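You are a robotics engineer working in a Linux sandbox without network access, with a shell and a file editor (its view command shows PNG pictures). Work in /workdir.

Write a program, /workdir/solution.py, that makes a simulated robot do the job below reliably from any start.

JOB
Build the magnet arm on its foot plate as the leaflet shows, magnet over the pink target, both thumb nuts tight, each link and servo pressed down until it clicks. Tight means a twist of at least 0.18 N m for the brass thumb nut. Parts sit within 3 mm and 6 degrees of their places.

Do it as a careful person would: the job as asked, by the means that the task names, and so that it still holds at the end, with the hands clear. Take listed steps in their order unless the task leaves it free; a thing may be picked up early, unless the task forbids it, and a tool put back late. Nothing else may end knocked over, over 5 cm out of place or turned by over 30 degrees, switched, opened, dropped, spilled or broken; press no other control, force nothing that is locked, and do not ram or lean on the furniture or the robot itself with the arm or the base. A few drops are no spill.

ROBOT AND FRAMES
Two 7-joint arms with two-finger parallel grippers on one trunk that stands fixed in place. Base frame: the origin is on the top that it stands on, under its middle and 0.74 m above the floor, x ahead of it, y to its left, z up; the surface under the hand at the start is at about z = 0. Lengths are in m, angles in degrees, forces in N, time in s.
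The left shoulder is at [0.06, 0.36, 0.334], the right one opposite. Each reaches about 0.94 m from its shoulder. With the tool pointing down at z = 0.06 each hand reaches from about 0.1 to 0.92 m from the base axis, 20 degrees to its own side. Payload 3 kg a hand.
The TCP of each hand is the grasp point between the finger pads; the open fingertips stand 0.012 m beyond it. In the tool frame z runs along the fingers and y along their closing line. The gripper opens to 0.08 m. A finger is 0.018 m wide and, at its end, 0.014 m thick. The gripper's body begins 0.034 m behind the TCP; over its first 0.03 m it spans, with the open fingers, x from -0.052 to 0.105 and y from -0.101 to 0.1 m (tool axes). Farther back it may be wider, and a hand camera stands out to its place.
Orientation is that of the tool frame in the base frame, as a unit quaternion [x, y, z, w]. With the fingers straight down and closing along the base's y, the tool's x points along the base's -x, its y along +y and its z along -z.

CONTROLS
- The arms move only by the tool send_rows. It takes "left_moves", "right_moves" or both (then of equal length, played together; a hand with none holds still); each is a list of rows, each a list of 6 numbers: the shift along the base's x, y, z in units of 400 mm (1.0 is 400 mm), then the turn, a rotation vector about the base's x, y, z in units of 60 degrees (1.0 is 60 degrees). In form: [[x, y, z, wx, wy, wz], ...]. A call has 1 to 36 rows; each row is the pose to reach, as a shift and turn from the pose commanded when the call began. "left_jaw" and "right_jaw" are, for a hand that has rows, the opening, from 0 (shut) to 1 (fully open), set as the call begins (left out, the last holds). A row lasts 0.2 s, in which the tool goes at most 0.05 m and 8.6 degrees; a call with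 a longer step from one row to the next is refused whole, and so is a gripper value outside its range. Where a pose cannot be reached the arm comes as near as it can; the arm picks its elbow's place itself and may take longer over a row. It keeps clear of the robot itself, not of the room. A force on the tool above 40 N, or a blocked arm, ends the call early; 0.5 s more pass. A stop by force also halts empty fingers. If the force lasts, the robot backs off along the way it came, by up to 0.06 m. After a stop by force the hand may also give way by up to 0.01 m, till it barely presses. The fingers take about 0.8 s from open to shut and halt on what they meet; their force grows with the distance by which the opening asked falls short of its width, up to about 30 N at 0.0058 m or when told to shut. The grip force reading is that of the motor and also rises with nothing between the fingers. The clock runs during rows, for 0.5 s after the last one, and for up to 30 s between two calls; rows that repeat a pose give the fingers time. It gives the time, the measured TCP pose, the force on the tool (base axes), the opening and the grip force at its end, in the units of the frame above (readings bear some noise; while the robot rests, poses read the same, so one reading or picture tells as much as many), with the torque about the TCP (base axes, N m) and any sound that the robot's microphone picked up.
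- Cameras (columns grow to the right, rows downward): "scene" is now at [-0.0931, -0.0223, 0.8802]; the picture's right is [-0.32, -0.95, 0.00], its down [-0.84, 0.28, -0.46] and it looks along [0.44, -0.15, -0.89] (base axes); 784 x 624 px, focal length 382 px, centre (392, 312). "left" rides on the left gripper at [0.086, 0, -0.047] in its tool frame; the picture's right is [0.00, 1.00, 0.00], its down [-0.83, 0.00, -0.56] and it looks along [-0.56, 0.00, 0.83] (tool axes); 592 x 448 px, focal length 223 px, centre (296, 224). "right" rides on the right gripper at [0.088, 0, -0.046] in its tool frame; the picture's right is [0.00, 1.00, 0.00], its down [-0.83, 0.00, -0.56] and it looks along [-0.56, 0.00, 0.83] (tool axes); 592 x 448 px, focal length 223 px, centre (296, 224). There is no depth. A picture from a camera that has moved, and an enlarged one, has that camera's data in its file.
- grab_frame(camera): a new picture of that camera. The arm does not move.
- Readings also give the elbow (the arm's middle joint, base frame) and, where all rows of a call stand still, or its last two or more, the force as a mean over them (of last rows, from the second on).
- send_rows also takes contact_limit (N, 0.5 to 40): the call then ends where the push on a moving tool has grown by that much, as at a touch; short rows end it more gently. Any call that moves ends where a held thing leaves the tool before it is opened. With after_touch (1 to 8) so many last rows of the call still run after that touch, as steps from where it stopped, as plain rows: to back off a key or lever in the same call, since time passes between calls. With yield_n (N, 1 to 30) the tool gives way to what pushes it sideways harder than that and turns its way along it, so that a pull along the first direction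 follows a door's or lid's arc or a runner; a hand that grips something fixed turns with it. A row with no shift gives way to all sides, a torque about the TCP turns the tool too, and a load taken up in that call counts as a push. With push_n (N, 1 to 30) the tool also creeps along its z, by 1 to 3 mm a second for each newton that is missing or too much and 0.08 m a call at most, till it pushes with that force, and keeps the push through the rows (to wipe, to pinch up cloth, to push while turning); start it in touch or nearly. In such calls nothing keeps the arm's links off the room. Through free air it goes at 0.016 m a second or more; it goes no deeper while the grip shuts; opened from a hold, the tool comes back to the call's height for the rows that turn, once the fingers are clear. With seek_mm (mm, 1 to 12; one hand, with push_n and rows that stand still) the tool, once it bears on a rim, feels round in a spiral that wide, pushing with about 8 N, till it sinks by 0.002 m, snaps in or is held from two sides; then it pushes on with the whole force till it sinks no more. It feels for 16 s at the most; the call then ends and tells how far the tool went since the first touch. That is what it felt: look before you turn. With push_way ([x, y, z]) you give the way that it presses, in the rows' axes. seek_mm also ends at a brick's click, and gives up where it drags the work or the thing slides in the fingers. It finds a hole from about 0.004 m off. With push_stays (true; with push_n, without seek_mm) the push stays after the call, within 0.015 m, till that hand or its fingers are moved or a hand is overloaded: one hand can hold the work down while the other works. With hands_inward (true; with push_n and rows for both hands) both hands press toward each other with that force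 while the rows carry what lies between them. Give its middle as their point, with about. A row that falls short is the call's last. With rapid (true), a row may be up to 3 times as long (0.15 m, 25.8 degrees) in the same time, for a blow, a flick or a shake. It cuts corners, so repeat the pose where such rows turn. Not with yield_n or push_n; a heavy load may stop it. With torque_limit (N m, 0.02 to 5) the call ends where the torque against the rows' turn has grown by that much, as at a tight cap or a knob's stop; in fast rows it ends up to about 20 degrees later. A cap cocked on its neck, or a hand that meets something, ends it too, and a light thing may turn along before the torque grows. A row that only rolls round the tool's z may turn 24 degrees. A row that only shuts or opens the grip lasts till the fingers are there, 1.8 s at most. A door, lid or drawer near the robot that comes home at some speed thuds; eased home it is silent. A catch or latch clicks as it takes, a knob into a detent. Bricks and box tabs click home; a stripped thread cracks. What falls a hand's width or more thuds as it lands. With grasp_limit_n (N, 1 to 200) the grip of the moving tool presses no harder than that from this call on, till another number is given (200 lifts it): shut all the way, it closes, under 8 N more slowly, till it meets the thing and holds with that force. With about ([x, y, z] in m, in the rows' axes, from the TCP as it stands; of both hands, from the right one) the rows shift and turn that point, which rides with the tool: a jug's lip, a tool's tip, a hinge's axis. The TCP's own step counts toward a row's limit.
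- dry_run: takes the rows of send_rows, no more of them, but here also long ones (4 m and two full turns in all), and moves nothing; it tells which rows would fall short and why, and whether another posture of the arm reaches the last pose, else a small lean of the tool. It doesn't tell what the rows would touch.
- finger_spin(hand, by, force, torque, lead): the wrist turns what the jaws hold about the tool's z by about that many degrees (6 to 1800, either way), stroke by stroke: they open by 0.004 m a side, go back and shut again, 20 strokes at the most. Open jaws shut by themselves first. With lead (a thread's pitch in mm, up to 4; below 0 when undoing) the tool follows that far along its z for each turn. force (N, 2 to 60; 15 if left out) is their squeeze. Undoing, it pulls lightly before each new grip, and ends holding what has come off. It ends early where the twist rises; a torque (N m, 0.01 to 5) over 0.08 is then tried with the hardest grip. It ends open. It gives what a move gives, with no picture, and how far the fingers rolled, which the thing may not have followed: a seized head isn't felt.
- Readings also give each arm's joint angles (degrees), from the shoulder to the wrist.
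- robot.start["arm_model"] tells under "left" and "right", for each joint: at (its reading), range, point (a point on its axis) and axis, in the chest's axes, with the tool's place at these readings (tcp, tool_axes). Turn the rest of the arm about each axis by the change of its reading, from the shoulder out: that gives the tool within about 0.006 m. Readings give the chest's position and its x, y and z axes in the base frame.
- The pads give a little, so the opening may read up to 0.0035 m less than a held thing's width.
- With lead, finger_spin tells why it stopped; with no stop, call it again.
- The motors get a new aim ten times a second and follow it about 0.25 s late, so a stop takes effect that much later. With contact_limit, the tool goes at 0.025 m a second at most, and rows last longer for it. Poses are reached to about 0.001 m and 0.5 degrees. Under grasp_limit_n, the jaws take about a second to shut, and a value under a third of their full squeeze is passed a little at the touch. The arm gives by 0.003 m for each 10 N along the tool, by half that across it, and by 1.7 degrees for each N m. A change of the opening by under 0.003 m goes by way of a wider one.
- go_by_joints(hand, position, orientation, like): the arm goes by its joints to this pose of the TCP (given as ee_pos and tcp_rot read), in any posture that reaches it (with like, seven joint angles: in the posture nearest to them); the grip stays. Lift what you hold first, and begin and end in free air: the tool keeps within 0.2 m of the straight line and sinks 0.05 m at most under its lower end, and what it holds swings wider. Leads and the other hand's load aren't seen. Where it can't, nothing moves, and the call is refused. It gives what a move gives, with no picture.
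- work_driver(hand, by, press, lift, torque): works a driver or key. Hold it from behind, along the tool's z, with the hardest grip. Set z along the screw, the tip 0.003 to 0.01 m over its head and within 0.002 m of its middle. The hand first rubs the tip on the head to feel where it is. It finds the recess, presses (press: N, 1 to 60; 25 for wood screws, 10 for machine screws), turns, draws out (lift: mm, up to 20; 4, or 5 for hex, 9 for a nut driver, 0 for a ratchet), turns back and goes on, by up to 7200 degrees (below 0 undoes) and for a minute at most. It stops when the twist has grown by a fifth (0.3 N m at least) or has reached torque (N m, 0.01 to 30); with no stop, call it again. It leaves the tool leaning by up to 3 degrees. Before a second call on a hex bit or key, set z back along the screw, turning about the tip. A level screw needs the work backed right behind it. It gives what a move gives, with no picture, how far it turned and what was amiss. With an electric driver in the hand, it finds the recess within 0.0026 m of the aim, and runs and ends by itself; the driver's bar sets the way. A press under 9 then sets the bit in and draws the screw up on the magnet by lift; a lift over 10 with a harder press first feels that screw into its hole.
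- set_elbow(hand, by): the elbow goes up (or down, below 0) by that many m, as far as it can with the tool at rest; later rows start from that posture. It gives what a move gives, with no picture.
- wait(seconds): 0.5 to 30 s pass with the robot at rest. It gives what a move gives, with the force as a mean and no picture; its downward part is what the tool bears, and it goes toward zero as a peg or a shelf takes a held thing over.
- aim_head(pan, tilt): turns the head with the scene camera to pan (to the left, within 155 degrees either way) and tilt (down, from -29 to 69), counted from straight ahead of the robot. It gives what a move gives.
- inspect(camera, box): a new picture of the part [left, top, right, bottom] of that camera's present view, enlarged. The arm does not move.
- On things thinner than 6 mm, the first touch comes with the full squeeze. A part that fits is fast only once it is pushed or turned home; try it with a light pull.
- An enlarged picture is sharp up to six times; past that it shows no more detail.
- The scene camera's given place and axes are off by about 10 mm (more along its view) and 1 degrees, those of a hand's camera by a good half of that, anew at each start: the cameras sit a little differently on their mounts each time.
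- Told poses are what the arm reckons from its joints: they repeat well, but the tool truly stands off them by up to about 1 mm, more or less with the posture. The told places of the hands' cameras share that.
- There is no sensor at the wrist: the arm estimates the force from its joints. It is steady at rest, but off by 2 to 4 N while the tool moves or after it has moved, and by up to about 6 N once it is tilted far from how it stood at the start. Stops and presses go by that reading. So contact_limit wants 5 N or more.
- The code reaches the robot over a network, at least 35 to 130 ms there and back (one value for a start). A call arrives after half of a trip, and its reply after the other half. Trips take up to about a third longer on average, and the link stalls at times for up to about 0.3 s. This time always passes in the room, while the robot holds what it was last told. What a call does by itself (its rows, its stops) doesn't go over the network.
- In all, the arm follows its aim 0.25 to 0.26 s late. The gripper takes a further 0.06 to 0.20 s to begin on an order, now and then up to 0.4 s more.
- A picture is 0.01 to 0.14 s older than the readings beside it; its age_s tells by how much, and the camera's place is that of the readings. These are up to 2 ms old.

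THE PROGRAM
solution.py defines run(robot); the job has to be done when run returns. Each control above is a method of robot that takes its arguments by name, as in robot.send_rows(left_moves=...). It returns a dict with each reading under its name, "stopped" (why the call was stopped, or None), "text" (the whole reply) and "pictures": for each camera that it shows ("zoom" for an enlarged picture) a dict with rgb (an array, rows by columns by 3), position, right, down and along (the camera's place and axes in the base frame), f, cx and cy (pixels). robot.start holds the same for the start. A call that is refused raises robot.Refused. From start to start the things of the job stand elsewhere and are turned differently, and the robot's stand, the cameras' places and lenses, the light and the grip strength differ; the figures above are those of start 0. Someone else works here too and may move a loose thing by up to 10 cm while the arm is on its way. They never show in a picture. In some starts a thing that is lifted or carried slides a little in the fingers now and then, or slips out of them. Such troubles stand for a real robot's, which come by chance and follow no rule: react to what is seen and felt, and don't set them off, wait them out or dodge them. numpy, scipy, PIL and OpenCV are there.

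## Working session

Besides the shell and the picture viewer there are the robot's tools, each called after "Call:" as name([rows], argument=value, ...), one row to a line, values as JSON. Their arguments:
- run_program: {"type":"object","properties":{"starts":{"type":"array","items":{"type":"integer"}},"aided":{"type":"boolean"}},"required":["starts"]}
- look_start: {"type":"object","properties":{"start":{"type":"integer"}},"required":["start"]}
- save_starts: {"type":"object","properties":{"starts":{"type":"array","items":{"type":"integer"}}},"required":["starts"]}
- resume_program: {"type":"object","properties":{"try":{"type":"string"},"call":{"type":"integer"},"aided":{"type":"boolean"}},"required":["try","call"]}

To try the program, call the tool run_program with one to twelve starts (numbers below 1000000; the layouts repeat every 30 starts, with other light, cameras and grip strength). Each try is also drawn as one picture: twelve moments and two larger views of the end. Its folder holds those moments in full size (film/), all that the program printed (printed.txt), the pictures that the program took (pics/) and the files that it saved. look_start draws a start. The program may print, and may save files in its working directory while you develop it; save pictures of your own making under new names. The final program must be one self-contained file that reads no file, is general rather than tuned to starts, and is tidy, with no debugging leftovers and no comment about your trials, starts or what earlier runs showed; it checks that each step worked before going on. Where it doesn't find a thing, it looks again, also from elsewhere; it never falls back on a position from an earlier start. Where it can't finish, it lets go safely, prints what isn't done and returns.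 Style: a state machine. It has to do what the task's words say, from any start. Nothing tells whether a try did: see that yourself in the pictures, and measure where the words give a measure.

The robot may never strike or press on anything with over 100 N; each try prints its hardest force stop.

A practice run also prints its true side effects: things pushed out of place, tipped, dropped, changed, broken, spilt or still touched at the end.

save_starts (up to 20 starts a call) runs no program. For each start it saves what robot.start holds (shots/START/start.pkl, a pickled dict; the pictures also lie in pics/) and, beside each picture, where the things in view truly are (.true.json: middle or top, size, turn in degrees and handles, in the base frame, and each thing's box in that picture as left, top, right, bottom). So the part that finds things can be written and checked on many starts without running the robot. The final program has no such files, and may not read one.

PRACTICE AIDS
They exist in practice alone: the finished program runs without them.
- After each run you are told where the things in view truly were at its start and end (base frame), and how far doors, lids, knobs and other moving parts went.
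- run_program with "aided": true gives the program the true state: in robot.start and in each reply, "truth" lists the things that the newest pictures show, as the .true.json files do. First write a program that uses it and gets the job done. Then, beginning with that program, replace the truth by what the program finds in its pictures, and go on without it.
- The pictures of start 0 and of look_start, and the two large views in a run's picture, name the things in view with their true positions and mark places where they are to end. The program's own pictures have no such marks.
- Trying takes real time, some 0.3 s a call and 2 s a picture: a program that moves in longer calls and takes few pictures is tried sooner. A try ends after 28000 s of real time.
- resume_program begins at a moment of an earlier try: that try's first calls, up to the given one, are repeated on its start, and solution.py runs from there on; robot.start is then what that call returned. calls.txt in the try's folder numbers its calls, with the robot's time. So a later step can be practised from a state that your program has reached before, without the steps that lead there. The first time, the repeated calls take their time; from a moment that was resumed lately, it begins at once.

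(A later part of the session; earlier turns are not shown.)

```bash
cd /workdir; cat src/g_rig.py src/h_space.py
```

```text
# ---------------------------------------------------------------- the robot's controls

class Trouble(Exception):
    """Something did not go as planned; the state machine looks again and decides anew."""


class Mishap(Trouble):
    """Trouble that is not the plan's fault: a thing was moved, or it slipped."""


class Refusal(Trouble):
    """The robot would not make a move, and nothing has moved."""


class Rig:
    """The robot's calls, with its newest readings."""

    def __init__(self, robot):
        self.robot, self.readings, self.clicks = robot, robot.start, 0
        chest = frame(robot.start["chest position"], np.array(robot.start["chest axes"]).T)
        self.arms = [Arm(self, hand, chest) for hand in SIDES]
        self.head = Head(self, "scene")
        self.feet = np.concatenate([arm_foot(arm.kinematics) for arm in self.arms])

    def call(self, control, **arguments):
        try:
            reply = getattr(self.robot, control)(**arguments)
        except self.robot.Refused as refusal:
            DEV[0].call(control, arguments, None)  #D
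            raise Refusal(f"{control} was refused: {refusal}") from None
        DEV[0].call(control, arguments, reply)  #D
        if "clock" in reply:
            self.readings = reply
        self.clicks += any(line.startswith("heard") and ("snap" in line or "click" in line)
                           for line in reply["text"].splitlines())
        return reply

    def body(self):
        return np.concatenate([MAST, self.feet] + [arm_links(arm.kinematics, arm.joints, arm.width) for arm in self.arms])

    def other(self, arm):
        return next(other for other in self.arms if other is not arm)


class Camera:
    """A camera, with the correction that its told pose needs."""

    def __init__(self, rig, name):
        self.rig, self.name, self.correction, self.load = rig, name, np.eye(4), None
        self.lens = View(rig.readings["pictures"][name])

    def told(self):
        return self.lens.told

    def blinkers(self):
        """What rides along with the camera and hides things from it."""
        return []

    def look(self, points=None, margin=0.0):
        """A new picture, enlarged on some points if given."""
        if points is None:
            return View(self.rig.call("grab_frame", camera=self.name)["pictures"][self.name], self.correction)
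        self.lens.pose = self.told() @ self.correction
        box = [int(round(edge)) for edge in self.lens.box_around(points, margin)]
        return View(self.rig.call("inspect", camera=self.name, box=box)["pictures"]["zoom"], self.correction)


class Head(Camera):
    def aim(self, pan, tilt):
        self.rig.call("aim_head", pan=pan, tilt=tilt)
        self.lens = self.look()


@dataclass
class Load:
    """What a hand holds: its kind, its pose in the tool frame and its width between the pads."""
    kind: Kind
    pose: np.ndarray
    width: float


class Arm(Camera):
    """One arm with its gripper and camera. `trail` holds the postures that it came by, the latest first."""

    def __init__(self, rig, hand, chest):
        super().__init__(rig, hand)
        self.kinematics = Kinematics(rig.readings["arm_model"][hand], chest)
        self.mount = inverse(self.pose) @ self.lens.told
        self.trail = []

    def read(self, name):
        return np.array(self.rig.readings[f"{self.name}_{name}"])

    @property
    def pose(self):
        return frame(self.read("ee_pos"), Rotation.from_quat(self.read("tcp_rot")).as_matrix())

    @property
    def joints(self):
        return self.read("joint angles")

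    @property
    def width(self):
        return float(self.read("grip_width"))

    @property
    def parked(self):
        return np.abs(self.joints - PARKED).max() < 12

    @property
    def held(self):
        return Thing(self.load.kind, self.pose @ self.load.pose)

    def told(self):
        return self.pose @ self.mount

    def blinkers(self, pose=None):
        return [Thing(Kind("fingers", "black", 2, Fingers(self.width)), self.pose if pose is None else pose)]

    def move(self, control, **arguments):
        """Runs a control that moves the arm, and tells why it was stopped, if it was."""
        if not self.trail or np.abs(self.joints - self.trail[0]).max() > 3:
            self.trail = [self.joints] + self.trail[:15]
        stopped = self.rig.call(control, **arguments)["stopped"] or ""
        if self.load and ("left the tool" in stopped or self.width < self.load.width - 4 * MM):
            kind, self.load = self.load.kind, None
            raise Mishap(f"the {kind.name} slipped out of the {self.name} hand")
        return stopped

    def moves(self, rows):
        """Rows of shifts (m) and rotation vectors (radians) in the base's axes, as the robot takes them."""
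        return {f"{self.name}_moves": (np.array(rows) / np.repeat([0.4, math.pi / 3], 3)).tolist()}

    def can_reach(self, pose):
        rows = np.linspace(0, 1, 5)[1:, None] * self.way_to(pose)
        return "fall short" not in self.rig.call("dry_run", **self.moves(rows))["text"]

    def rows(self, rows, jaw=None, **options):
        options.update(self.moves(rows))
        if jaw is not None:
            options[f"{self.name}_jaw"] = float(np.clip(jaw / 0.08, 0, 1))
        return self.move("send_rows", **options)

    def stay(self, count, **options):
        return self.rows(np.zeros((count, 6)), **options)

    def jaws(self, width):
        self.stay(1, jaw=width)

    def way_to(self, pose):
        here = self.pose
        return np.r_[pose[:3, 3] - here[:3, 3], Rotation.from_matrix(pose[:3, :3] @ here[:3, :3].T).as_rotvec()]

    def shift(self, way, speed=0.15, **options):
        """Goes straight by a shift and turn."""
        way = np.r_[way, 0, 0, 0][:6]
        count = max(1, math.ceil(np.linalg.norm(way[:3]) / (0.2 * speed)), math.ceil(np.linalg.norm(way[3:]) / 0.14))
        pieces = math.ceil(count / 36)
        shares = np.linspace(0, 1 / pieces, math.ceil(count / pieces) + 1)[1:]
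        for _ in range(pieces):
            stopped = self.rows(shares[:, None] * way, **options)
            if stopped:
                break
        return stopped

    def glide(self, pose, speed=0.15):
        """Goes straight through free air to a pose."""
        stopped = self.shift(self.way_to(pose), speed)
        distance, angle = gap(self.pose, pose)
        if stopped or distance > 0.012 or angle > 5:
            raise Trouble(f"the {self.name} hand did not get through: {stopped}")

    def trim(self, pose, point):
        """Nudges the tool until it is turned as at `pose` and a point that rides with it stands over its place."""
        for _ in range(4):
            way = np.r_[(carry(pose, point) - carry(self.pose, point)) * (1, 1, 0), 0, 0, self.way_to(pose)[5]]
            if np.linalg.norm(way[:2]) < 0.3 * MM and abs(way[5]) < 0.005:
                break
            self.shift(0.6 * way)

    def wrist_room(self):
        """How far the wrist can freely roll clockwise and anticlockwise, in degrees."""
        kinematics, wrist = self.kinematics, self.joints[6]
        room = np.array([kinematics.high[6] - wrist, wrist - kinematics.low[6]]) - 45
        return room if kinematics.axis[6] @ kinematics.tool[:3, 2] > 0 else room[::-1]

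    def roll(self, degrees, per_row=23.5, sink=0.0, **options):
        """Rolls the tool clockwise about its fingers, after a small step along them."""
        along = self.pose[:3, 2]
        angles = np.radians(np.linspace(0, degrees, 1 + math.ceil(abs(degrees) / per_row)))
        return self.rows([np.r_[sink * along, angle * along] for angle in angles[0 if sink else 1:]], **options)

    def swing(self, joints, pose):
        """Goes by the joints to a posture."""
        stopped = self.move("go_by_joints", hand=self.name, position=pose[:3, 3].tolist(), like=joints.tolist(),
                            orientation=Rotation.from_matrix(pose[:3, :3]).as_quat().tolist())
        if stopped:
            raise Trouble(f"the {self.name} arm was stopped: {stopped}")


# ---------------------------------------------------------------- keeping clear of things

def box_room(points, radii, boxes):
    """The least distance between some spheres and some boxes, below zero where they overlap."""
    beyond = np.maximum(boxes[:, :1] - points, points - boxes[:, 1:])
    distance = np.linalg.norm(np.maximum(beyond, 0), axis=2) + np.minimum(beyond.max(2), 0)
    return (distance - radii).min(initial=0.1)


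def gripper_room(pose, opening, balls):
    """The least distance between the gripper and some spheres."""
    local, radii = carry(inverse(pose), balls[:, :3]), balls[:, 3]
    local[:, 1] = np.abs(local[:, 1])
    close = (np.abs(local) - radii[:, None] < (0.13, 0.125, 0.32)).all(1) & (local[:, 2] - radii < 0.035)
    return box_room(local[close], radii[close], gripper_boxes(opening))


def finger_heights(pose, opening):
    """The heights of the gripper's pieces over the table, the fingertips' first."""
    boxes = gripper_boxes(opening) * [[[1, 0, 1], [1, 1, 1]]]
    boxes[:, 0, 1] = -boxes[:, 1, 1]
    return pose[2, 3] + (boxes * pose[2, :3]).min(1).sum(1)


def table_room(pose, opening):
    """How well the gripper clears the table. Its fingertips may come nearer than the rest of it."""
    heights = finger_heights(pose, opening)
    return min(4 * heights[0] - 2 * MM, heights[1:].min() - MM)


JOINT_WEIGHTS = np.array([1, 1, 0.7, 0.8, 0.4, 0.5, 0.3])
TUG_LIFT = 4 * MM


def lift_of(kind):
    """How far a thing is first lifted straight up. The core has to leave its block."""
    return 0.06 if kind is CORE else 0.025


@dataclass
class Access:
    """How an arm makes a straight stroke: how awkward that is, and its pose and posture at the far end."""
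    cost: float
    far: np.ndarray
    joints: np.ndarray


class Space:
    """Spheres on everything that one arm has to keep clear of while the other is parked, and the side wall.
    The robot itself keeps a hand KEEP_OUT away from both arms. `least` is the room that a stroke must leave."""

    def __init__(self, arm, obstacles, wall, least):
        self.arm, self.kinematics, self.wall, self.least, self.known = arm, arm.kinematics, wall, least, {}
        arms = np.r_[arm.rig.feet, arm_links(arm.rig.other(arm).kinematics, PARKED)]
        self.robot = np.r_[MAST, arms + (0, 0, 0, KEEP_OUT)]
        self.spheres = np.r_[obstacles, self.robot]
        self.slack = np.r_[np.zeros(len(obstacles) + len(MAST)), np.full(len(arms), KEEP_OUT)]
        self.tree = cKDTree(obstacles[obstacles[:, 2] > 0.02, :3])

    def hand_room(self, pose, opening, load=None):
        """How far the gripper and its load stay from the things, the table and the wall."""
        body = carry(pose, [(x, y, z) for x in (-0.05, 0.07) for y in (-0.1, 0.1) for z in (-0.11, 0)])
        room = min(table_room(pose, opening), body[:, 1].min() - self.wall - 0.02)
        if room < self.least:
            return room
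        apart = self.spheres[:, :3] - carry(pose, (0, 0, -0.09))
        near = np.einsum("ij,ij->i", apart, apart) < (0.24 + self.spheres[:, 3]) ** 2
        balls = self.spheres[near]
        room = min(room, gripper_room(pose, opening, balls))
        if load:
            shape, place = load.kind.shape, pose @ load.pose
            room = min(room, carry(place, shape.corners)[:, 2].min(), box_room(
                carry(inverse(place), balls[:, :3]), balls[:, 3] - self.slack[near], np.array([[shape.low, shape.high]])))
        return room

    def arm_room(self, joints):
        """For many postures: how far the arm from elbow to wrist stays from the things, the table and the wall."""
        points, radii = forearm_balls(*self.kinematics.chain(joints)[:2])
        things = self.tree.query(points, distance_upper_bound=0.15)[0] - 0.008
        robot = (cdist(points.reshape(-1, 3), self.robot[:, :3]) - self.robot[:, 3]).min(1).reshape(things.shape)
        room = np.minimum(np.minimum(things, robot), np.minimum(points[..., 2], points[..., 1] - self.wall - 0.015))
        return (room - radii).min(1)

    def strain(self, joints):
        """How near postures are to the ends of their joints' ranges, or how twisted; infinite if out of range."""
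        margin = np.minimum(joints - self.kinematics.low, self.kinematics.high - joints)
        cost = (np.maximum(0, 12 - margin) ** 2).sum(1) / 12 + np.maximum(0, 50 - joints[:, 3]) / 2
        cost += np.abs(joints[:, [0, 2, 4]]) @ (0.01, 0.03, 0.04) + np.maximum(0, np.abs(joints[:, 4]) - 90) / 10
        return np.where(margin.min(1) > 2, cost, np.inf)

    def awkwardness(self, joints):
        """The strain of postures with what their lack of room adds; infinite where they cannot be taken."""
        room, elbow_height = self.arm_room(joints), self.kinematics.chain(joints)[0][:, 3, 2]
        cost = self.strain(joints) + 30 * np.maximum(0, 0.45 - elbow_height) + 400 * np.maximum(0, 0.02 - room)
        return np.where(room > 0, cost, np.inf)

    def postures(self, pose, like=None):
        """The postures that reach a pose with room to spare, the best first, and how awkward each is."""
        joints = self.kinematics.postures(pose)
        extra = np.zeros(len(joints)) if like is None else 0.15 * np.abs(joints - like).max(1)
        wanted = np.argsort(self.strain(joints) + extra)[:80]
        cost = self.awkwardness(joints[wanted]) + extra[wanted] if len(wanted) else extra
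        order = np.argsort(cost)[:np.isfinite(cost).sum()]
        return joints[wanted][order], cost[order]

    def nearest_posture(self, pose, like):
        return next(iter(self.postures(pose, like)[0]), None)

    def can_glide(self, pose):
        """Whether the arm has room at the end of a straight stroke from where it is."""
        return self.arm_room(self.kinematics.glide(self.arm.joints, pose)[0])[0] > -3 * MM

    def access(self, near, far, opening):
        """The best way to make the straight stroke between two tool poses, or None."""
        key = np.round(np.r_[near, far] * 2000).astype(int).tobytes(), opening
            self.known[key] = self.work_out_access(near, far, opening)

    def work_out_access(self, near, far, opening):
        room = 1.0
        for share in (0, 0.25, 0.6, 1):
            room = min(room, self.hand_room(near + share * (far - near), opening))
            if room < self.least:
                return None
        at_near, cost = (found[:48:2] for found in self.postures(near))
        if not len(at_near):
            return None
        at_far, arrived = self.kinematics.glide(at_near, far)
        cost = np.where(arrived, cost + 0.5 * self.awkwardness(at_far), np.inf)
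        cost += np.maximum(0, np.abs(at_far - at_near).max(1) - 15) / 4
        if not np.isfinite(cost).any():
            return None
        return Access(cost.min() + max(0, 8 - room / MM) ** 2 / 8, far, at_far[cost.argmin()])

    def approach(self, pose, opening):
        """The stroke to a grip: along the fingers if there is room for that, else from straight above; or None."""
        for far in backed(pose, 0.09), raised(pose, 0.08), backed(pose, 0.05):
            access = self.access(pose, far, opening)
            if access or self.hand_room(pose, opening) < self.least:
                return access
        return None

    def way_is_clear(self, start, end, tight_ends=(0, -1)):
        """Whether the joint-wise straight way between two postures has room. Near its tight ends less will do."""
        joints = np.linspace(start, end, 5 + int((np.abs(end - start) * JOINT_WEIGHTS).max() / 2))
        poses, arm_room = self.kinematics.chain(joints)[2], self.arm_room(joints)
        for_arm, for_hand = np.full(len(joints), 0.008), np.full(len(joints), 0.02)
        for k in tight_ends:
            gain = 0.2 * np.linalg.norm((poses - poses[k])[:, :3] * (0.04, 0.04, 0.04, 1), axis=(1, 2))
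            for_arm = np.minimum(for_arm, min(-0.009, arm_room[k] - 0.004 if k == 0 else 0) + gain)
            for_hand = np.minimum(for_hand, min(0.003, self.hand_room(poses[k], self.arm.width, self.arm.load) - MM) + gain)
        return (arm_room > for_arm).all() and all(
            self.hand_room(poses[k], self.arm.width, self.arm.load) > for_hand[k] for k in np.argsort(-for_hand))

    def climb(self, pose, height, opening, load):
        """The corners of a clear way from a pose up by some height, if need be with a step aside first; or None."""
        asides = [far * turn("z", yaw)[:3, 0] + 0.02 * UP
                  for far in (0.04, 0.09) for yaw in (180, 135, 225, 90, 270, 45, 315, 0)]
        for aside in [np.zeros(3), -0.05 * pose[:3, 2]] + asides:
            foot = frame(aside) @ pose
            poses = [raised(foot, rise) for rise in np.linspace(0, height, 2 + int(height / 0.03))[1:]]
            if aside.any():
                poses += [frame(share * aside) @ pose for share in (0.3, 0.65, 1)]
            if all(self.hand_room(at, opening, load) > self.least + MM for at in poses):
                return [foot] * int(aside.any()) + [raised(foot, height)]
        return None

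    def lift_cost(self, pose, joints, grip, kind):
        """How awkward it is to take a gripped thing up and out; infinite if the hand has no way."""
        corners = self.climb(raised(pose, lift_of(kind)), 0.22, grip.width, Load(kind, inverse(grip.pose), grip.width))
        if not corners:
            return math.inf
        return min(10, self.awkwardness(self.kinematics.glide(joints, raised(corners[-1], -0.08))[0])[0] / 3)

    def can_tug(self, pose, grip, kind, shift):
        """Whether a loosely gripped thing can be drawn along by a shift without getting any nearer to others."""
        load, start = Load(kind, inverse(grip.pose), grip.width), raised(pose, TUG_LIFT)
        least = min(0.0, self.hand_room(start, grip.opening, load)) - 0.5 * MM
        shares = np.linspace(0, 1, 2 + int(np.linalg.norm(shift) / 0.01))[1:]
        if any(self.hand_room(frame(share * shift) @ start, grip.opening, load) < least for share in shares):
            return False
        joints, arrived = self.kinematics.glide(self.approach(pose, grip.opening).joints, frame(shift) @ start)
        return arrived[0] and self.awkwardness(joints)[0] < 40

    def exits(self, pose, joints):
        """Clear straight ways up from a pose and posture, ever higher: their corners and their last postures."""
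        found = [([pose], joints)]
        for height in (0.04, 0.08, 0.12, 0.17, 0.22, 0.28, 0.35):
            corners = self.climb(pose, height, self.arm.width, self.arm.load)
            if not corners:
                break
            top, arrived = self.kinematics.glide(found[-1][1], corners[-1])
            if not arrived[0] or self.awkwardness(top)[0] == np.inf or np.abs(top - joints).max() > 60:
                break
            found.append(([pose] + corners, top[0]))
        return found

    def grow(self, tree, target, tight_ends=(0,)):
        """Extends a tree of ways (corners and postures) toward a posture as far as there is room; gives the way."""
        corners, postures = min(tree, key=lambda way: np.linalg.norm((way[1][-1] - target) * JOINT_WEIGHTS))
        count = math.ceil(np.abs((target - postures[-1]) * JOINT_WEIGHTS).max() / 15)
        for joints in np.linspace(postures[-1], target, count + 1)[1:]:
            x, _, z = self.kinematics.pose(joints)[:3, 3]
            if (z > 0.3 and x < 0.1) or not self.way_is_clear(postures[-1], joints, tight_ends):
                break
            postures = postures + [joints]
            tree.append((corners, postures))
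        return corners, postures

    def shortened(self, postures):
        """The postures after the first that are left of a way when its corners are cut."""
        if len(postures) < 2:
            return []
        reached = next((k for k in range(len(postures) - 1, 1, -1) if self.way_is_clear(postures[0], postures[k])), 1)
        return [postures[reached]] + self.shortened(postures[reached:])

    def ways(self, goal, joints):
        """Clear ways to a pose and posture: corners up, postures, corners down. The low and direct ones come first,
        then detours from two trees that grow back along the arm's trail and toward random postures."""
        ups, downs = self.exits(self.arm.pose, self.arm.joints), self.exits(goal, joints)
        for (up, start), (down, end) in sorted(product(ups, downs), key=lambda pair: sum(
                corners[-1][2, 3] ** 2 + 0.004 * len(corners) for corners, _ in pair)):
            if self.way_is_clear(start, end):
                yield up[1:], [end], down[::-1]
        trees = [[(corners, [posture]) for corners, posture in exits] for exits in (ups, downs)]
        random, kinematics = np.random.default_rng(0), self.kinematics
        for posture in self.arm.trail:
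            if self.hand_room(kinematics.pose(posture), self.arm.width, self.arm.load) > 0.003:
                self.grow(trees[0], posture, (0, -1))
        for count in range(400):
            target = random.dirichlet((1, 1, 1)) @ (self.arm.joints, joints, PARKED) + random.normal(0, 10 + count / 10, 7)
            target = np.clip(target, kinematics.low + 10, kinematics.high - 10)
            (up, outward), (down, inward) = (self.grow(tree, target) for tree in trees)
            if self.way_is_clear(outward[-1], inward[-1]):
                yield up[1:], self.shortened(outward + inward[::-1]), down[::-1]

    def follow(self, up, postures, down):
        """Goes along a way, and tells False if the arm has left it so far that it has to be planned anew."""
        arm = self.arm
        for pose in up:
            arm.glide(pose)
        for joints in postures:
            if not self.way_is_clear(arm.joints, joints):
                return False
            hops = np.linspace(arm.joints, joints, 1 + math.ceil(max(np.abs(joints - arm.joints)[:6].max(), 1) / 45))[1:]
            poses = self.kinematics.chain(hops)[2]
            if joints is postures[-1]:
                poses[-1] = down[0]
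            for hop, pose in zip(hops, poses):
                arm.swing(hop, pose)
        for pose in down[1:]:
            arm.glide(pose)
        return True

    def travel(self, goal, joints):
        """Takes the hand to a pose and posture: up, across by the joints, and down, all clear of the things."""
        arm, passed_over = self.arm, 0
        if gap(arm.pose, goal)[0] < 0.02 and np.abs(arm.joints - joints).max() < 15:
            return arm.glide(goal, 0.1)
        for attempt in range(7):
            way = next(islice(self.ways(goal, joints), passed_over, None), None)
            if not way:
                break
            try:
                if self.follow(*way):
                    return None
            except Refusal:
                passed_over += 1 + attempt
        raise Trouble(f"there is no clear way for the {arm.name} arm")

    def park(self):
        if not self.arm.parked:
            self.travel(self.kinematics.pose(PARKED), PARKED)
```

```bash
cd /workdir; cat src/i_finding.py src/j_scene.py
```

```text
# ---------------------------------------------------------------- finding things on the table

def ramp(values, zero, one):
    return np.clip((values - zero) / (one - zero), 0, 1)


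def grown(mask, cells):
    disc = cv2.getStructuringElement(cv2.MORPH_ELLIPSE, (2 * cells + 1,) * 2)
    return cv2.dilate(mask.astype(np.uint8), disc) > 0


class Ground:
    """A picture laid flat on the table: log brightness, redness and yellowness for each cell."""

    CELL = 2 * MM
    X, Y = np.arange(-0.06, 0.8, CELL), np.arange(-0.95, 0.8, CELL)
    PLACES = np.stack(np.broadcast_arrays(X[:, None], Y, 0.0), -1)

    def __init__(self, view, robot_spheres):
        self.view, self.pixels = view, view.pixels(self.PLACES).astype(np.float32)
        self.seen = view.shows(self.pixels) & ~self.behind((), robot_spheres)
        red, green, blue = np.moveaxis(np.log(sample(view.smooth, self.pixels) + 4), -1, 0)
        self.tone = np.stack([green, red - green, green - blue], -1)
        self.free = self.odd = self.likeness = None

    def behind(self, things, spheres=()):
        return sample(self.view.covered(things, spheres), self.pixels) > 0

    def flat(self, points):
        """Where the rays through some points meet the table."""
        eye = self.view.eye
        return eye[:2] + (points[..., :2] - eye[:2]) * eye[2] / np.maximum(eye[2] - points[..., 2:], 0.01)

    def cells(self, points):
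        cells = np.round((self.flat(points) - self.PLACES[0, 0, :2]) / self.CELL).astype(int)
        return np.clip(cells[..., 0], 0, len(self.X) - 1), np.clip(cells[..., 1], 0, len(self.Y) - 1)

    def step(self, axis, near, far):
        """How much the tone changes across each cell, between the two bands `near` to `far` metres from it."""
        kernel = np.zeros(2 * round(far / self.CELL) + 1)
        count = round((far - near) / self.CELL)
        kernel[:count], kernel[-count:] = -1 / count, 1 / count
        return np.nan_to_num(correlate1d(np.where(self.seen[..., None], self.tone, np.nan), kernel, axis))

    def leaflets(self):
        """The leaflets, by their lower edges, where wood gives way to paper."""
        change = self.step(0, 0.002, 0.014)
        edge = ramp(-change[..., 2], 0, 0.1) + ramp(change[..., 0], -0.1, 0.2) * ramp(-change[..., 2], 0, 0.04)
        width = round((CARD.shape.high[0] - CARD.shape.low[0]) / self.CELL)
        fronts, found = np.flatnonzero((self.X > 0.4) & (self.X < 0.66)), []
        across = np.arange(-width // 2, width // 2)
        while True:
            best = (1.1, None)
            for yaw in np.arange(-15, 15.1, 1):
                kernel = np.zeros((width + 1, width + 1), np.float32)
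                kernel[width // 2 - np.round(across * math.tan(math.radians(yaw))).astype(int), across + width // 2] = 1
                votes = cv2.filter2D(edge, -1, kernel / width, borderType=cv2.BORDER_CONSTANT)[fronts]
                i, j = np.unravel_index(votes.argmax(), votes.shape)
                if votes[i, j] > best[0]:
                    best = (votes[i, j], Thing(CARD, frame(self.PLACES[fronts[i], j]) @ turn("z", yaw - 90)))
            if best[1] is None:
                return found
            found.append(best[1])
            best[1].score = best[0]  #D
            edge[grown(self.behind(found[-1:]), 10)] = 0

    def right_edge(self, leaflets):
        """Where the table meets the side wall: the wood's yellow ends there."""
        change = np.clip(self.step(1, 0.0, 0.02)[..., 2], -0.12, 0.12) * ~grown(self.behind(leaflets), 14)
        votes = change[(self.X > 0.25) & (self.X < 0.7)].mean(0) * (self.Y < -0.3)
        if votes.max() < 0.025:
            raise Trouble("the table's right edge is not to be seen")
        self.votes = votes.max()  #D
        return self.Y[votes.argmax()]

    def read_paints(self, wall, known):
        """Compares each cell with the bare wood around it. `free` cells are table not hidden by known things."""
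        table = (self.X[:, None] > -0.04) & (self.X[:, None] < 0.72) & (self.Y > wall + 0.005)
        self.free = self.seen & table & ~grown(self.behind(known), 2)
        if self.free.sum() < 500:
            raise Trouble("the picture shows too little of the table")
        wood = np.median(self.tone[self.free & (self.Y < max(0.4, self.Y[self.free.any(0)][0] + 0.2))], 0)
        for limits in ((0.9, 0.07, 0.1), (0.35, 0.04, 0.06), (0.2, 0.03, 0.035)):
            bare = (self.free & (np.abs(self.tone - wood) < limits).all(-1))[::5, ::5, None].astype(np.float32)
            sums = np.dstack([self.tone[::5, ::5] * bare, bare])
            sums = cv2.GaussianBlur(sums, (0, 0), 3.5) + 0.05 * cv2.GaussianBlur(sums, (0, 0), 12) + 1e-4 * sums.mean((0, 1))
            wood = cv2.resize(sums[..., :3] / sums[..., 3:], self.seen.shape[::-1])
        light, red, yellow = np.moveaxis(self.tone - wood, -1, 0)
        pale = ramp(-0.6 * red - yellow, 0.03, 0.11) * ramp(-red, 0.4, 0.25) * ramp(red, 0.15, 0.05)
        black = ramp(-light, 0.45, 0.8) * ramp(np.abs(red), 0.5, 0.3) * ramp(yellow, 0.5, 0.25)
        glare = ramp(light, 0.05, 0.2) * ramp(-red, 0.05, 0.1) * ramp(yellow, -0.08, 0.0)
        paints = {
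            "black": black,
            "grey": pale * ramp(-light, 1.2, 0.8),
            "white": pale,
            "steel": np.maximum(np.maximum(pale, black), ramp(light, 0.15, 0.3)),
            "red": ramp(red, 0.15, 0.45),
            "pink": ramp(red, 0.05, 0.2) * ramp(-yellow, 0.08, 0.2),
            "blue": ramp(-red, 0.2, 0.4) * ramp(-yellow, 0.2, 0.4),
            "yellow": np.maximum(ramp(yellow, 0.12, 0.4) * ramp(np.abs(red), 0.55, 0.35), glare),
        }
        self.odd = np.maximum(np.max(list(paints.values()), 0), ramp(-red, 0.2, 0.4)) > 0.6
        paints["wood"] = (0.55 + 0.25 * ramp(yellow, 0.0, 0.06)) * ~self.odd
        self.likeness = {paint: np.where(self.seen, 2 * value - 1, 0).astype(np.float32)
                         for paint, value in paints.items()}

    def patches(self, kind):
        """The cells of each patch of a kind's paint that could be a thing of that kind, likeliest first."""
        painted = (self.likeness[kind.paint] > 0) & grown(self.free, 12)
        count, labels = cv2.connectedComponents(grown(painted, 2).astype(np.uint8))
        area = (kind.shape.paints == kind.paint).sum() / 4
        whole, free = (np.bincount(labels[cells], minlength=count) for cells in (painted, painted & self.free))
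        misfit = np.abs(np.log(np.maximum(free, 1) / area))
        wanted = (free > 0.3 * whole) & (free > 0.08 * area)
        return [self.PLACES[labels == k] for k in np.argsort(misfit) if k and wanted[k]]

    def silhouette(self, shape, pose):
        """The skin points of a shape that the camera sees, about 3 mm apart, and their paints."""
        points = carry(pose, shape.skin)
        order = np.argsort(-points[:, 2])
        front = order[thinned(self.flat(points[order]), 3 * MM)]
        return points[front], shape.paints[front]

    def agreement(self, points, paints):
        """How well the cells behind painted points (... x n x 3) match their paints, from -1 to 1."""
        rows, columns = self.cells(points)
        total = weights = 0.0
        for paint in set(paints):
            chosen = paints == paint
            weight = math.sqrt(chosen.sum()) * (0.3 if paint == "wood" else 1)
            total = total + weight * self.likeness[paint][rows[..., chosen], columns[..., chosen]].mean(-1)
            weights += weight
        return total / weights

    def spill(self, thing):
        """How much of the free table just around a thing has the thing's own paint."""
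        inside = self.behind([thing])
        around = grown(inside, 5) & ~grown(inside, 2) & self.free
        return (self.likeness[thing.kind.paint][around] > 0).sum() / max(around.sum(), 1)

    def guesses(self, kind, rest, patch):
        """For each heading of a resting thing: how well it can be laid over a patch, and the pose for that."""
        patch = patch[thinned(patch, max(2.9 * MM, math.sqrt(len(patch) / 250) * self.CELL))]
        eye, whole = self.view.eye, 360 / kind.folds if rest[2, 2] ** 2 > 0.999 else 360
        own = carry(rest, kind.shape.skin[kind.shape.paints == kind.paint].mean(0))
        start = eye + (patch.mean(0) - eye) * (1 - own[2] / eye[2])
        for yaw in np.arange(0, whole, whole / math.ceil(math.radians(whole) * kind.shape.radius / (8 * MM))):
            pose = frame(start * (1, 1, 0)) @ turn("z", yaw) @ frame(-own * (1, 1, 0)) @ rest
            points, paints = self.silhouette(kind.shape, pose)
            main = points[paints == kind.paint]
            if len(main) < 3:
                continue
            key = main[np.linalg.norm(self.flat(main) - self.flat(main).mean(0), axis=1).argmin()]
            shifts = (eye + (patch - eye) * (1 - key[2] / eye[2]) - key) * (1, 1, 0)
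            some = np.concatenate([np.flatnonzero(paints == paint)[::1 + (paints == paint).sum() // 120]
                                   for paint in set(paints)])
            values = self.agreement(points[some] + shifts[:, None], paints[some])
            best = values > values.max() - 0.03
            middle = np.linalg.norm(shifts[best] - shifts[best].mean(0), axis=1).argmin()
            yield values.max(), frame(shifts[best][middle]) @ pose


# ---------------------------------------------------------------- what is where

class Scene:
    """What the robot knows of the table. `built` follows STEPS, so it begins with the plate.
    `fallen` holds the kinds that may no longer stand upright on the table.
    `caution` scales the margins that are kept around things."""

    def __init__(self):
        self.wall, self.caution = -math.inf, 1.0
        self.leaflets, self.built, self.loose, self.fallen = [], [], [], set()
        self.clutter = np.zeros((0, 4))
        self.bare = np.zeros(Ground.PLACES.shape[:2], bool)

    @property
    def things(self):
        return self.leaflets + self.built + self.loose

    def missing(self):
        """The kinds of the parts that are still needed and whose place is not known."""
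        kinds = [step.kind for step in STEPS[len(self.built):]]
        for thing in self.loose:
            if thing.kind in kinds:
                kinds.remove(thing.kind)
        return kinds

    def forget(self, thing):
        self.loose = [other for other in self.loose if other is not thing]

    def seat(self, number):
        """Where the part of a step is to stand."""
        step = STEPS[number]
        return (self.built[step.on].pose if step.on < len(self.built) else self.seat(step.on)) @ step.seat

    def step_of(self, thing):
        return next((n for n in range(len(self.built), len(STEPS)) if STEPS[n].kind is thing.kind), len(STEPS))

    def has_entered(self, thing):
        """Whether a part that counts as loose is in fact some way into its seat."""
        number = self.step_of(thing)
        if number != len(self.built) or not thing.upright:
            return False
        *aside, height = thing.pose[:3, 3] - self.seat(number)[:3, 3]
        return math.hypot(*aside) < 3 * MM and -4 * MM < height < (STEPS[number].depth - 2.5) * MM

    def floors(self, eye, spot):
        """The heights of the table and of the built parts that the line from an eye to a spot passes just over."""
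        cloud, heights = np.concatenate([carry(thing.pose, thing.shape.cloud) for thing in self.built]), {0.0}
        for height in np.arange(0.01, 0.27, 0.005):
            point = spot + (eye - spot) * height / eye[2]
            top = cloud[np.linalg.norm(cloud[:, :2] - point[:2], axis=1) < 0.008, 2].max(initial=0)
            if 0.004 < height - top < 0.03 and min(abs(top - other) for other in heights) > 0.008:
                heights.add(top)
        return sorted(heights)[:3]

    def obstacles(self, without=(), until=0):
        """Spheres on everything in the way, as it will stand when the step `until` is due."""
        tower = self.built + [Thing(STEPS[n].kind, self.seat(n)) for n in range(len(self.built), until)]
        loose = [thing for thing in self.loose if thing not in without and self.step_of(thing) >= until]
        groups = (tower[1:], 0.0), (tower[:1] + loose, 2.5 * MM), (self.leaflets, 10 * MM)
        return np.concatenate([self.clutter] + [spheres(carry(thing.pose, thing.shape.cloud), self.caution * margin)
                                                for things, margin in groups for thing in things])

    def space(self, arm, without=(), until=0, least=-MM):
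        return Space(arm, self.obstacles(without, until), self.wall, least)


def resting_prior(kind, pose, shift=6):
    """How far a thing that rests on the table may be from a guess of its pose."""
    if kind is PLATE:
        return stiffness(pose, (15, 15, 15), (1, 1, 4))
    return stiffness(pose, (shift, shift, 1), (0.5, 0.5, 8 if kind.folds < 360 or pose[2, 2] ** 2 < 0.9 else 0.01))


def resting_fit(view, kind, guesses, reach, blockers, may_lean, most=900):
    """The best fit of a thing that lies flat as in some guess, unless it clearly leans or lies higher."""
    fit = best_fit(view, kind, guesses, reach, partial(resting_prior, kind), blockers, most)
    if may_lean:
        middle = carry(fit.pose, kind.shape.middle)
        guesses = [frame(middle) @ turn(axis, angle) @ frame(-middle) @ fit.pose
                   for axis, angle in (("x", 0), ("x", 15), ("x", -15), ("y", 15), ("y", -15))]
        leaning = best_fit(view, kind, guesses, reach, partial(
            stiffness, shift=(6, 6, 5), tilt=(10, 10, 10), spinless=kind.folds == 360), blockers, most)
        if leaning.score > fit.score + 0.06:
            return leaning
    return fit


@dataclass
class Sighting:
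    """A camera's told pose, and the plate's pose as fitted in that camera's frame."""
    told: np.ndarray
    seen: np.ndarray
    weight: np.ndarray


def reconcile(sightings, plate, plate_spread):
    """The correction of a camera's pose, and the plate's pose, that agree best with some sightings."""
    floor = np.diag(np.repeat([0.3 * MM, math.radians(0.08)], 3) ** 2)
    roots = [np.linalg.cholesky(np.linalg.inv(np.linalg.inv(seen.weight + np.eye(6)) + floor)).T for seen in sightings]
    spread = np.r_[np.full(3, 0.01), np.full(3, 0.02), plate_spread * np.array([1, 1, 0.03, 0.4, 0.4, 4])]

    def misfit(x):
        back = inverse(plate @ twist(x[6:]))
        return np.concatenate([root @ untwist(back @ seen.told @ twist(x[:6]) @ seen.seen)
                               for root, seen in zip(roots, sightings)] + [x / spread])

    best = least_squares(misfit, np.zeros(12), x_scale=0.001)
    DEV[0].log("reconcile", best.x * 1000, round(best.cost, 1))  #D
    return twist(best.x[:6]), level(plate @ twist(best.x[6:] * (1, 1, 0, 1, 1, 1)))


class Finder:
    """Finds things in pictures and enters them in the scene."""

    ORDER = (YELLOW_LINK, RED_LINK, BRACKET, BASE_SERVO, SHOULDER_SERVO, ELBOW_SERVO, TURNTABLE, COIL, NUT, CORE)
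    FROM_AFAR = {NUT: PLAIN_NUT}
    COLUMNS = Ground.PLACES[::5, ::5, None] + np.arange(0.01, 0.12, 0.012)[:, None] * UP

    def __init__(self, rig, scene):
        self.rig, self.scene = rig, scene
        self.empty, self.taken = np.zeros((2, *self.COLUMNS.shape[:3]), bool)

    def landmarks(self, view):
        """Finds the leaflets and the side wall in a wide picture."""
        ground = Ground(view, self.rig.body())
        self.scene.leaflets = ground.leaflets()
        self.scene.wall = ground.right_edge(self.scene.leaflets)
        DEV[0].log("landmarks", [(l.pose[:2, 3], heading(l.pose)) for l in self.scene.leaflets], self.scene.wall)  #D

    def strips(self, first):
        """Enlarged pictures of the head's camera across the table, beginning near y = first."""
        for y in sorted(np.arange(self.scene.wall + 0.15, 0.5, 0.27), key=lambda y: abs(y - first)):
            yield self.rig.head.look(np.array([(x, y + side, 0) for x in (0.03, 0.53) for side in (-0.2, 0.2)]))

    def known(self, camera):
        """What is known to be in a camera's view. While the core is missing, its block is looked at afresh."""
        unsure = BLOCK if CORE in self.scene.missing() else None
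        return [thing for thing in self.scene.things if thing.kind is not unsure] + camera.blinkers()

    def ground(self, camera, view):
        ground = Ground(view, self.rig.body())
        ground.read_paints(self.scene.wall, self.known(camera))
        return ground

    def rests(self, kind, ground, patch):
        """The ways in which a thing that shows as a patch may be lying."""
        if kind not in self.scene.fallen:
            return [np.eye(4)]
        return [raised(rest, floor) for floor in self.scene.floors(ground.view.eye, patch.mean(0)) for rest in kind.rests]

    def identify(self, camera, ground, kind, looks):
        """An enlarged picture of a thing of a kind that a ground shows, and its fit there; or None.
        `looks` is the kind as it appears from afar."""
        blockers, options = self.known(camera), []
        least = 0.0 if kind in (PLATE, CORE, CORE_IN_BLOCK) else 0.3
        for patch in ground.patches(looks)[:6]:
            guesses = [sorted(ground.guesses(looks, rest, patch), key=lambda guess: -guess[0])
                       for rest in self.rests(kind, ground, patch)]
            top = max((found[0][0] for found in guesses if found), default=-1)
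            if top > least:
                options.append((top, [pose for found in guesses for value, pose in found[:14] if value > top - 0.25]))
        for top, poses in sorted(options, key=lambda option: -option[0])[:3]:
            view = camera.look(np.concatenate([carry(pose, looks.shape.corners) for pose in poses]), 0.01)
            fit = resting_fit(view, looks, poses, 0.008 if kind is PLATE else 0.006, blockers,
                              kind in self.scene.fallen, 500)
            paint = ground.agreement(*ground.silhouette(looks.shape, fit.pose))
            spill = ground.spill(Thing(looks, fit.pose))
            DEV[0].found(camera, view, looks, fit, top=top, paint=paint, spill=spill, guesses=len(poses))  #D
            if fit.score - spill > 0.47 and (kind is PLATE or paint > max(least, top - 0.3)):
                return view, fit
        return None

    def at_seat(self, camera, view):
        """The part that is due, if a camera sees it in its seat or standing on it; in a list."""
        scene = self.scene
        step, seat = STEPS[len(scene.built)], scene.seat(len(scene.built))
        guesses = [raised(seat, height * MM) for height in np.linspace(0, step.depth, 2 + int(step.depth / 7))]
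        corners = np.concatenate([carry(pose, step.kind.shape.corners) for pose in guesses])
        if camera is self.rig.head or view.shows(view.pixels(corners)).mean() < 0.9:
            return []
        view = camera.look(corners, 0.01)
        fit = best_fit(view, step.kind, guesses, 0.006, partial(
            stiffness, shift=(4, 4, 4), tilt=(3, 3, 5), spinless=step.kind is COIL), scene.things + camera.blinkers())
        DEV[0].found(camera, view, step.kind, fit, seat=1)  #D
        return [Thing(step.kind, fit.pose)] if fit.score > 0.48 else []

    def find(self, camera, ground, kind):
        """What a picture shows of a missing part: that part, with its block if it stands in one; or nothing."""
        scene, fallen = self.scene, kind in self.scene.fallen
        seated = fallen and kind is STEPS[len(scene.built)].kind and self.at_seat(camera, ground.view)
        if seated:
            return seated
        if kind is CORE:
            found = self.identify(camera, ground, CORE_IN_BLOCK, CORE_IN_BLOCK)
            if found:
                scene.loose = [thing for thing in scene.loose if thing.kind is not BLOCK]
                return [Thing(BLOCK, found[1].pose), Thing(CORE, raised(found[1].pose, 4 * MM))]
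        found = (fallen or kind is not CORE) and self.identify(camera, ground, kind, self.FROM_AFAR.get(kind, kind))
        return [Thing(kind, found[1].pose).laid()] if found else []

    def scan(self, camera, view):
        """Looks for the missing parts in one picture, and notes where else it shows the table to be bare or taken."""
        scene = self.scene
        ground = self.ground(camera, view)
        for kind in sorted(scene.missing(), key=self.ORDER.index):
            things = self.find(camera, ground, kind)
            if things:
                scene.loose = scene.loose + things
                ground.free &= ~grown(ground.behind(things), 3)
                apart = np.linalg.norm(scene.clutter[:, :2] - things[0].middle[:2], axis=1)
                scene.clutter = scene.clutter[apart > things[0].shape.radius + 0.01]
        scene.bare |= ground.free & ~ground.odd
        cells, odd = ground.cells(self.COLUMNS), grown(cv2.erode(ground.odd.astype(np.uint8), np.ones((5, 5))), 5)
        self.empty |= (ground.free & ~odd)[cells]
        self.taken |= (ground.free & odd & ~grown(ground.behind(scene.things), 8))[cells]

    def map_clutter(self):
        """Enters all else that stands on the table, as columns that no picture looks through."""
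        points = self.COLUMNS[np.logical_and.accumulate(~self.empty & self.taken[..., :1], axis=2)]
        known = np.r_[self.scene.obstacles(), MAST, self.rig.feet]
        distance, nearest = cKDTree(known[:, :2]).query(points[:, :2])
        self.scene.clutter = spheres(points[distance > known[nearest, 3] + 0.015], 0.008)

    def blockers(self, camera, thing):
        held = [camera.held] if camera.load else []
        return [other for other in self.scene.things if other is not thing] + held + camera.blinkers()

    def refit(self, camera, view, thing, reach, doubt=False):
        """The best fit of a loose thing near its known pose; in doubt also in the poses that look much like it."""
        kind, fallen, turns = thing.kind, thing.kind in self.scene.fallen, [np.eye(4)]
        if doubt and kind is CORE:
            turns.append(turn("z", 30))
        elif doubt:
            turns = [twin for twin in kind.twins if fallen or tilt(twin) < 1]
        guesses = [kind.grounded(thing.pose @ motion, thing.corners[:, 2].min()) for motion in turns]
        return resting_fit(view, kind, guesses, reach, self.blockers(camera, thing), fallen)

    def drop_the_moved(self, camera, view):
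        """Forgets the loose parts that a picture should show plainly and does not."""
        for thing in self.scene.loose:
            points = carry(thing.pose, thing.shape.cloud)
            plain = view.shows(view.pixels(points)) & ~hidden_by(self.blockers(camera, thing), points, view.eye)
            if thing.kind not in (BLOCK, CORE) and plain.mean() > 0.85 and view.scale(thing.middle) > 700:
                fit = self.refit(camera, view, thing, 0.005)
                DEV[0].found(camera, view, thing.kind, fit, neighbour=1)  #D
                if fit.score < 0.33:
                    self.scene.forget(thing)
```

```bash
cd /workdir; cat src/k_planner.py
```

```text
# ---------------------------------------------------------------- choosing hands, grips and places

@dataclass
class Plan:
    """A hand takes a thing to a goal: the seat of a step, or (with no step) a place on the table."""
    thing: Thing
    arm: Arm
    grip: Grip
    goal: np.ndarray
    settled: np.ndarray
    step: Step | None
    cost: float
    short: float = 0.0
    retreat: np.ndarray | None = None

    @property
    def hover(self):
        """How high over its goal the thing is looked at."""
        return hover_over(self.step)


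def hover_over(step):
    return max(0.06, step.depth * MM + 0.03) if step else 0.04


def first(plans):
    return next(filter(None, plans), None)


def cheapest(plans, among=None):
    return min(islice(filter(None, plans), among), key=lambda plan: plan.cost, default=None)


def easier(plan, than):
    return plan if plan and plan.cost < than.cost - 12 else None


class Planner:
    """Decides what to move next. Plans that went wrong are liked less from then on."""

    def __init__(self, rig, scene):
        self.rig, self.scene = rig, scene
        self.setbacks, self.bad_places, self.random = Counter(), [], np.random.default_rng(0)

    def spaces(self, without, until=0):
        return [self.scene.space(arm, without, until, 0.5 * MM) for arm in self.rig.arms]

    def dislike(self, plan, blame=1.0):
        self.setbacks[plan.arm, plan.grip] += 6 * blame
        self.setbacks[plan.arm, plan.thing.kind] += 2 * blame
        if blame == 1 and not plan.step:
            self.bad_places.append(plan.goal[:3, 3])

    def picks(self, thing, grips, spaces, bound, useful=bool):
        """The ways to take a thing, each with its cost, as long as one could still cost less than bound()."""
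        poses = {grip: thing.pose @ grip.pose for grip in grips}
        costs = {grip: grip.cost + lean(pose) / 10 for grip, pose in poses.items()
                 if lean(pose) < 62 and table_room(pose, grip.opening) > 0 and useful(grip)}
        for grip in sorted(costs, key=costs.get):
            if costs[grip] > bound():
                return
            for space in spaces:
                access = space.approach(poses[grip], grip.opening)
                if access:
                    cost = costs[grip] + access.cost + self.setbacks[space.arm, grip] + self.setbacks[space.arm, thing.kind]
                    if not (grip.loose or self.scene.has_entered(thing)):
                        cost += space.lift_cost(poses[grip], access.joints, grip, thing.kind)
                    if cost < math.inf:
                        yield space, grip, cost

    def pick_cost(self, thing, until=0, without=()):
        least, spaces = math.inf, self.spaces([thing, *without], until)
        for *_, cost in islice(self.picks(thing, thing.grips, spaces, lambda: least - 8), 20):
            least = min(least, cost)
        return least

    def transfer(self, thing, goals, step, spaces):
        """The best plan that takes a thing to one of the goals(grip), or None."""
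        best, compared = None, 0

        def bound():
            return best.cost if best else math.inf

        for space, grip, cost in self.picks(thing, thing.grips, spaces, lambda: bound() - 9, goals):
            for goal in goals(grip):
                pose = goal.pose @ grip.pose
                total = cost + goal.cost + lean(pose) / 10
                access = total < bound() and space.access(raised(pose, goal.short), raised(pose, hover_over(step)), grip.opening)
                if access and total + access.cost < bound():
                    best = Plan(thing, space.arm, grip, goal.pose, goal.settled, step, total + access.cost, goal.short)
            compared += bool(best)
            if compared > 16:
                break
        return best

    def seat_is_free(self, thing, without=()):
        """Whether a hand will have room at a thing's seat, for a nut all the way round."""
        number = self.scene.step_of(thing)
        step, seats = STEPS[number], thing.kind.alike(self.scene.seat(number))
        spaces, grips = self.spaces([thing, *without], number), [grip for grip in thing.kind.grips if grip.seats]
        if step.finish is Finish.TIGHTEN:
            return min(spaces[0].hand_room(seat @ grips[0].pose, grips[0].width + 8 * MM) for seat in seats) > MM
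        return any(space.access(seat @ grip.pose, raised(seat @ grip.pose, hover_over(step)), grip.opening)
                   for grip, seat, space in product(grips, seats, spaces))

    def install(self, thing, without=()):
        """The best plan that takes a thing straight to its seat when its step is due, or None."""
        number = self.scene.step_of(thing)
        seats = thing.kind.alike(self.scene.seat(number))
        shorts = [short for short in (0, 8, 16, 32) if not short or (not thing.upright and short < STEPS[number].depth - 30)]

        def goals(grip):
            return [Goal(seat, seat, short / 4, short * MM) for short, seat in product(shorts, seats)
                    if grip.seats and lean(seat @ grip.pose) < 78]

        return self.transfer(thing, goals, STEPS[number], self.spaces([thing, *without], number))

    def neighbours(self, thing, place):
        """The other parts near a place that could be moved, the nearest first."""
        distance = {other: math.dist(other.middle[:2], place[:2]) for other in self.scene.loose
                    if other is not thing and other.kind is not BLOCK and not (other.kind is CORE and other.upright)}
        return [other for other in sorted(distance, key=distance.get) if distance[other] < 0.2]

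    def seat_neighbours(self, thing):
        return self.neighbours(thing, self.scene.seat(self.scene.step_of(thing))[:3, 3])

    def clearings(self, thing, within=math.inf):
        """Places on the bare table for a thing: roomy, near it, not near the tower or the arms' feet."""
        obstacles = np.r_[self.scene.obstacles([thing]), self.scene.obstacles([thing], len(STEPS)), MAST, self.rig.feet]
        taken = (~grown(self.scene.bare, 12) | (Ground.X[:, None] < 0.06)).astype(np.uint8)
        for x, y, _, radius in obstacles[obstacles[:, 2] < 0.3]:
            cv2.circle(taken, (round((y - Ground.Y[0]) / Ground.CELL), round((x - Ground.X[0]) / Ground.CELL)),
                       math.ceil(radius / Ground.CELL), 1, -1)
        room = cv2.distanceTransform(1 - taken, cv2.DIST_L2, 5)[::10, ::10] * Ground.CELL - thing.shape.radius
        distance = np.linalg.norm(Ground.PLACES[::10, ::10] - thing.middle, axis=2)
        wanted = (room > 0.01) & (distance < within)
        places, cost = Ground.PLACES[::10, ::10][wanted], (0.06 * distance - np.minimum(room, 0.09))[wanted]
        shunned = [(arm.kinematics.shoulder, 0.28) for arm in self.rig.arms] + [(self.scene.built[0].pose[:3, 3], 0.17)]
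        for centre, radius in shunned:
            cost += 0.5 * np.maximum(0, radius - np.linalg.norm(places[:, :2] - centre[:2], axis=1))
        passed, chosen = [thing.middle] + self.bad_places, []
        for place in places[np.argsort(cost)]:
            if len(chosen) < 12 and min(math.dist(place[:2], other[:2]) for other in passed + chosen) > 0.05:
                chosen.append(place)
        return chosen

    def move_to(self, thing, place, rest, spaces, ignored):
        """A plan that lays a thing in a rest at a place. If it needs no more turning over, it must be able to go
        from there straight to its seat."""
        turns = [frame(place) @ turn("z", heading(thing.pose) + yaw) for yaw in range(0, 360, 30)]
        twins = [np.eye(4)] + [turn("z", 180)] * (thing.kind.folds == 2)

        def goals(grip):
            landing = thing.kind.landing(grip, rest)
            return [landing.moved(motion) for motion in turns] if landing else []

        found = []
        for _ in range(4):
            plan = self.transfer(thing, goals, None, spaces)
            if not plan or rest > 0:
                return plan or cheapest(found)
            onward = self.install(Thing(thing.kind, plan.settled).laid(), ignored)
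            if onward:
                found.append(replace(plan, cost=plan.cost + max(0, onward.cost - 15)))
                if onward.cost < 22:
                    break
            used = plan.settled @ inverse(thing.kind.landing(plan.grip, rest).settled)
            turns = [motion for motion in turns if min(gap(motion @ twin, used)[1] for twin in twins) > 45]
        return cheapest(found)

    def relocation(self, thing, righting=-10):
        """A plan that moves a thing to a clearing, where it lies less tilted by `righting` degrees or more; or None."""
        rests = [n for n, rest in enumerate(thing.kind.rests) if tilt(rest) <= tilt(thing.pose) - righting]
        if not rests or self.pick_cost(thing) == math.inf:
            return None
        spaces, places = self.spaces([thing]), self.clearings(thing)
        ignored = [thing] + ([] if self.seat_is_free(thing) else self.seat_neighbours(thing))
        return first(cheapest((self.move_to(thing, place, rest, spaces, ignored) for place in places), 3) for rest in rests)

    def tug(self, thing):
        """A plan that drags a thing out of a tight spot to a clearing nearby, or None."""
        shifts = [(place - thing.middle) * (1, 1, 0) for within in (0.12, 0.25) for place in self.clearings(thing, within)]
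        best, grips = None, thing.loose_grips(self.random)
        picks = self.picks(thing, grips, self.spaces([thing]), lambda: best.cost - 6 if best else math.inf)
        for space, grip, cost in islice(picks, 60):
            if not best or cost < best.cost:
                pose = thing.pose @ grip.pose
                shift = next((shift for shift in shifts if space.can_tug(pose, grip, thing.kind, shift)), None)
                if shift is not None:
                    goal = thing.kind.grounded(frame(shift) @ thing.pose)
                    best = Plan(thing, space.arm, grip, goal, goal, None, cost)
        return best

    def make_room(self, near, helps):
        """A plan that moves one of some parts, or the first of several, whose going helps; or None."""
        groups = [[other] for other in near] + [near[:count] for count in range(2, len(near) + 1)]
        return first(first(map(self.relocation, group)) for group in groups if helps(group))

    def make_room_at(self, thing):
        stuck = self.pick_cost(thing) == math.inf
        return self.make_room(self.neighbours(thing, thing.middle), lambda group: (
            self.pick_cost(thing, 0, group) < math.inf if stuck else self.install(thing, group)))

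    def rescue(self):
        """A plan that moves a part which the growing arm would soon put out of reach, or None."""
        for thing in self.scene.loose:
            number = self.scene.step_of(thing)
            if len(self.scene.built) < number < len(STEPS):
                later = self.pick_cost(thing, number)
                if later > 18 and self.pick_cost(thing) < later - 6:
                    plan = self.relocation(thing)
                    if plan:
                        return plan
        return None

    def options(self, due):
        """Plans for the parts that are due (None where there is no such plan), the best sort first."""
        yield self.rescue()
        if not self.seat_is_free(due[0]):
            yield self.make_room(self.seat_neighbours(due[0]), partial(self.seat_is_free, due[0]))
        standing, lying = [thing for thing in due if thing.upright], [thing for thing in due if not thing.upright]
        plan = (cheapest(map(self.install, standing)) or first(self.relocation(thing, 7) for thing in lying)
                or cheapest(map(self.install, lying)) or first(map(self.relocation, due)))
        if plan and plan.cost > 28 and plan.step:
            yield easier(self.relocation(plan.thing), plan)
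        if plan and plan.cost > 28 and self.pick_cost(plan.thing) > 28:
            yield easier(self.tug(plan.thing), plan)
        yield plan
        yield first(map(self.make_room_at, due))
        yield first(map(self.tug, due))

    def next_plan(self, due):
        """The best plan, with smaller margins around things only if there is no other."""
        for self.scene.caution in (1.0, 0.3, 0.0):
            plan = first(self.options(due))
            if plan:
                return plan
        raise Trouble(f"no hand can bring the {due[0].kind.name} to its seat")
```

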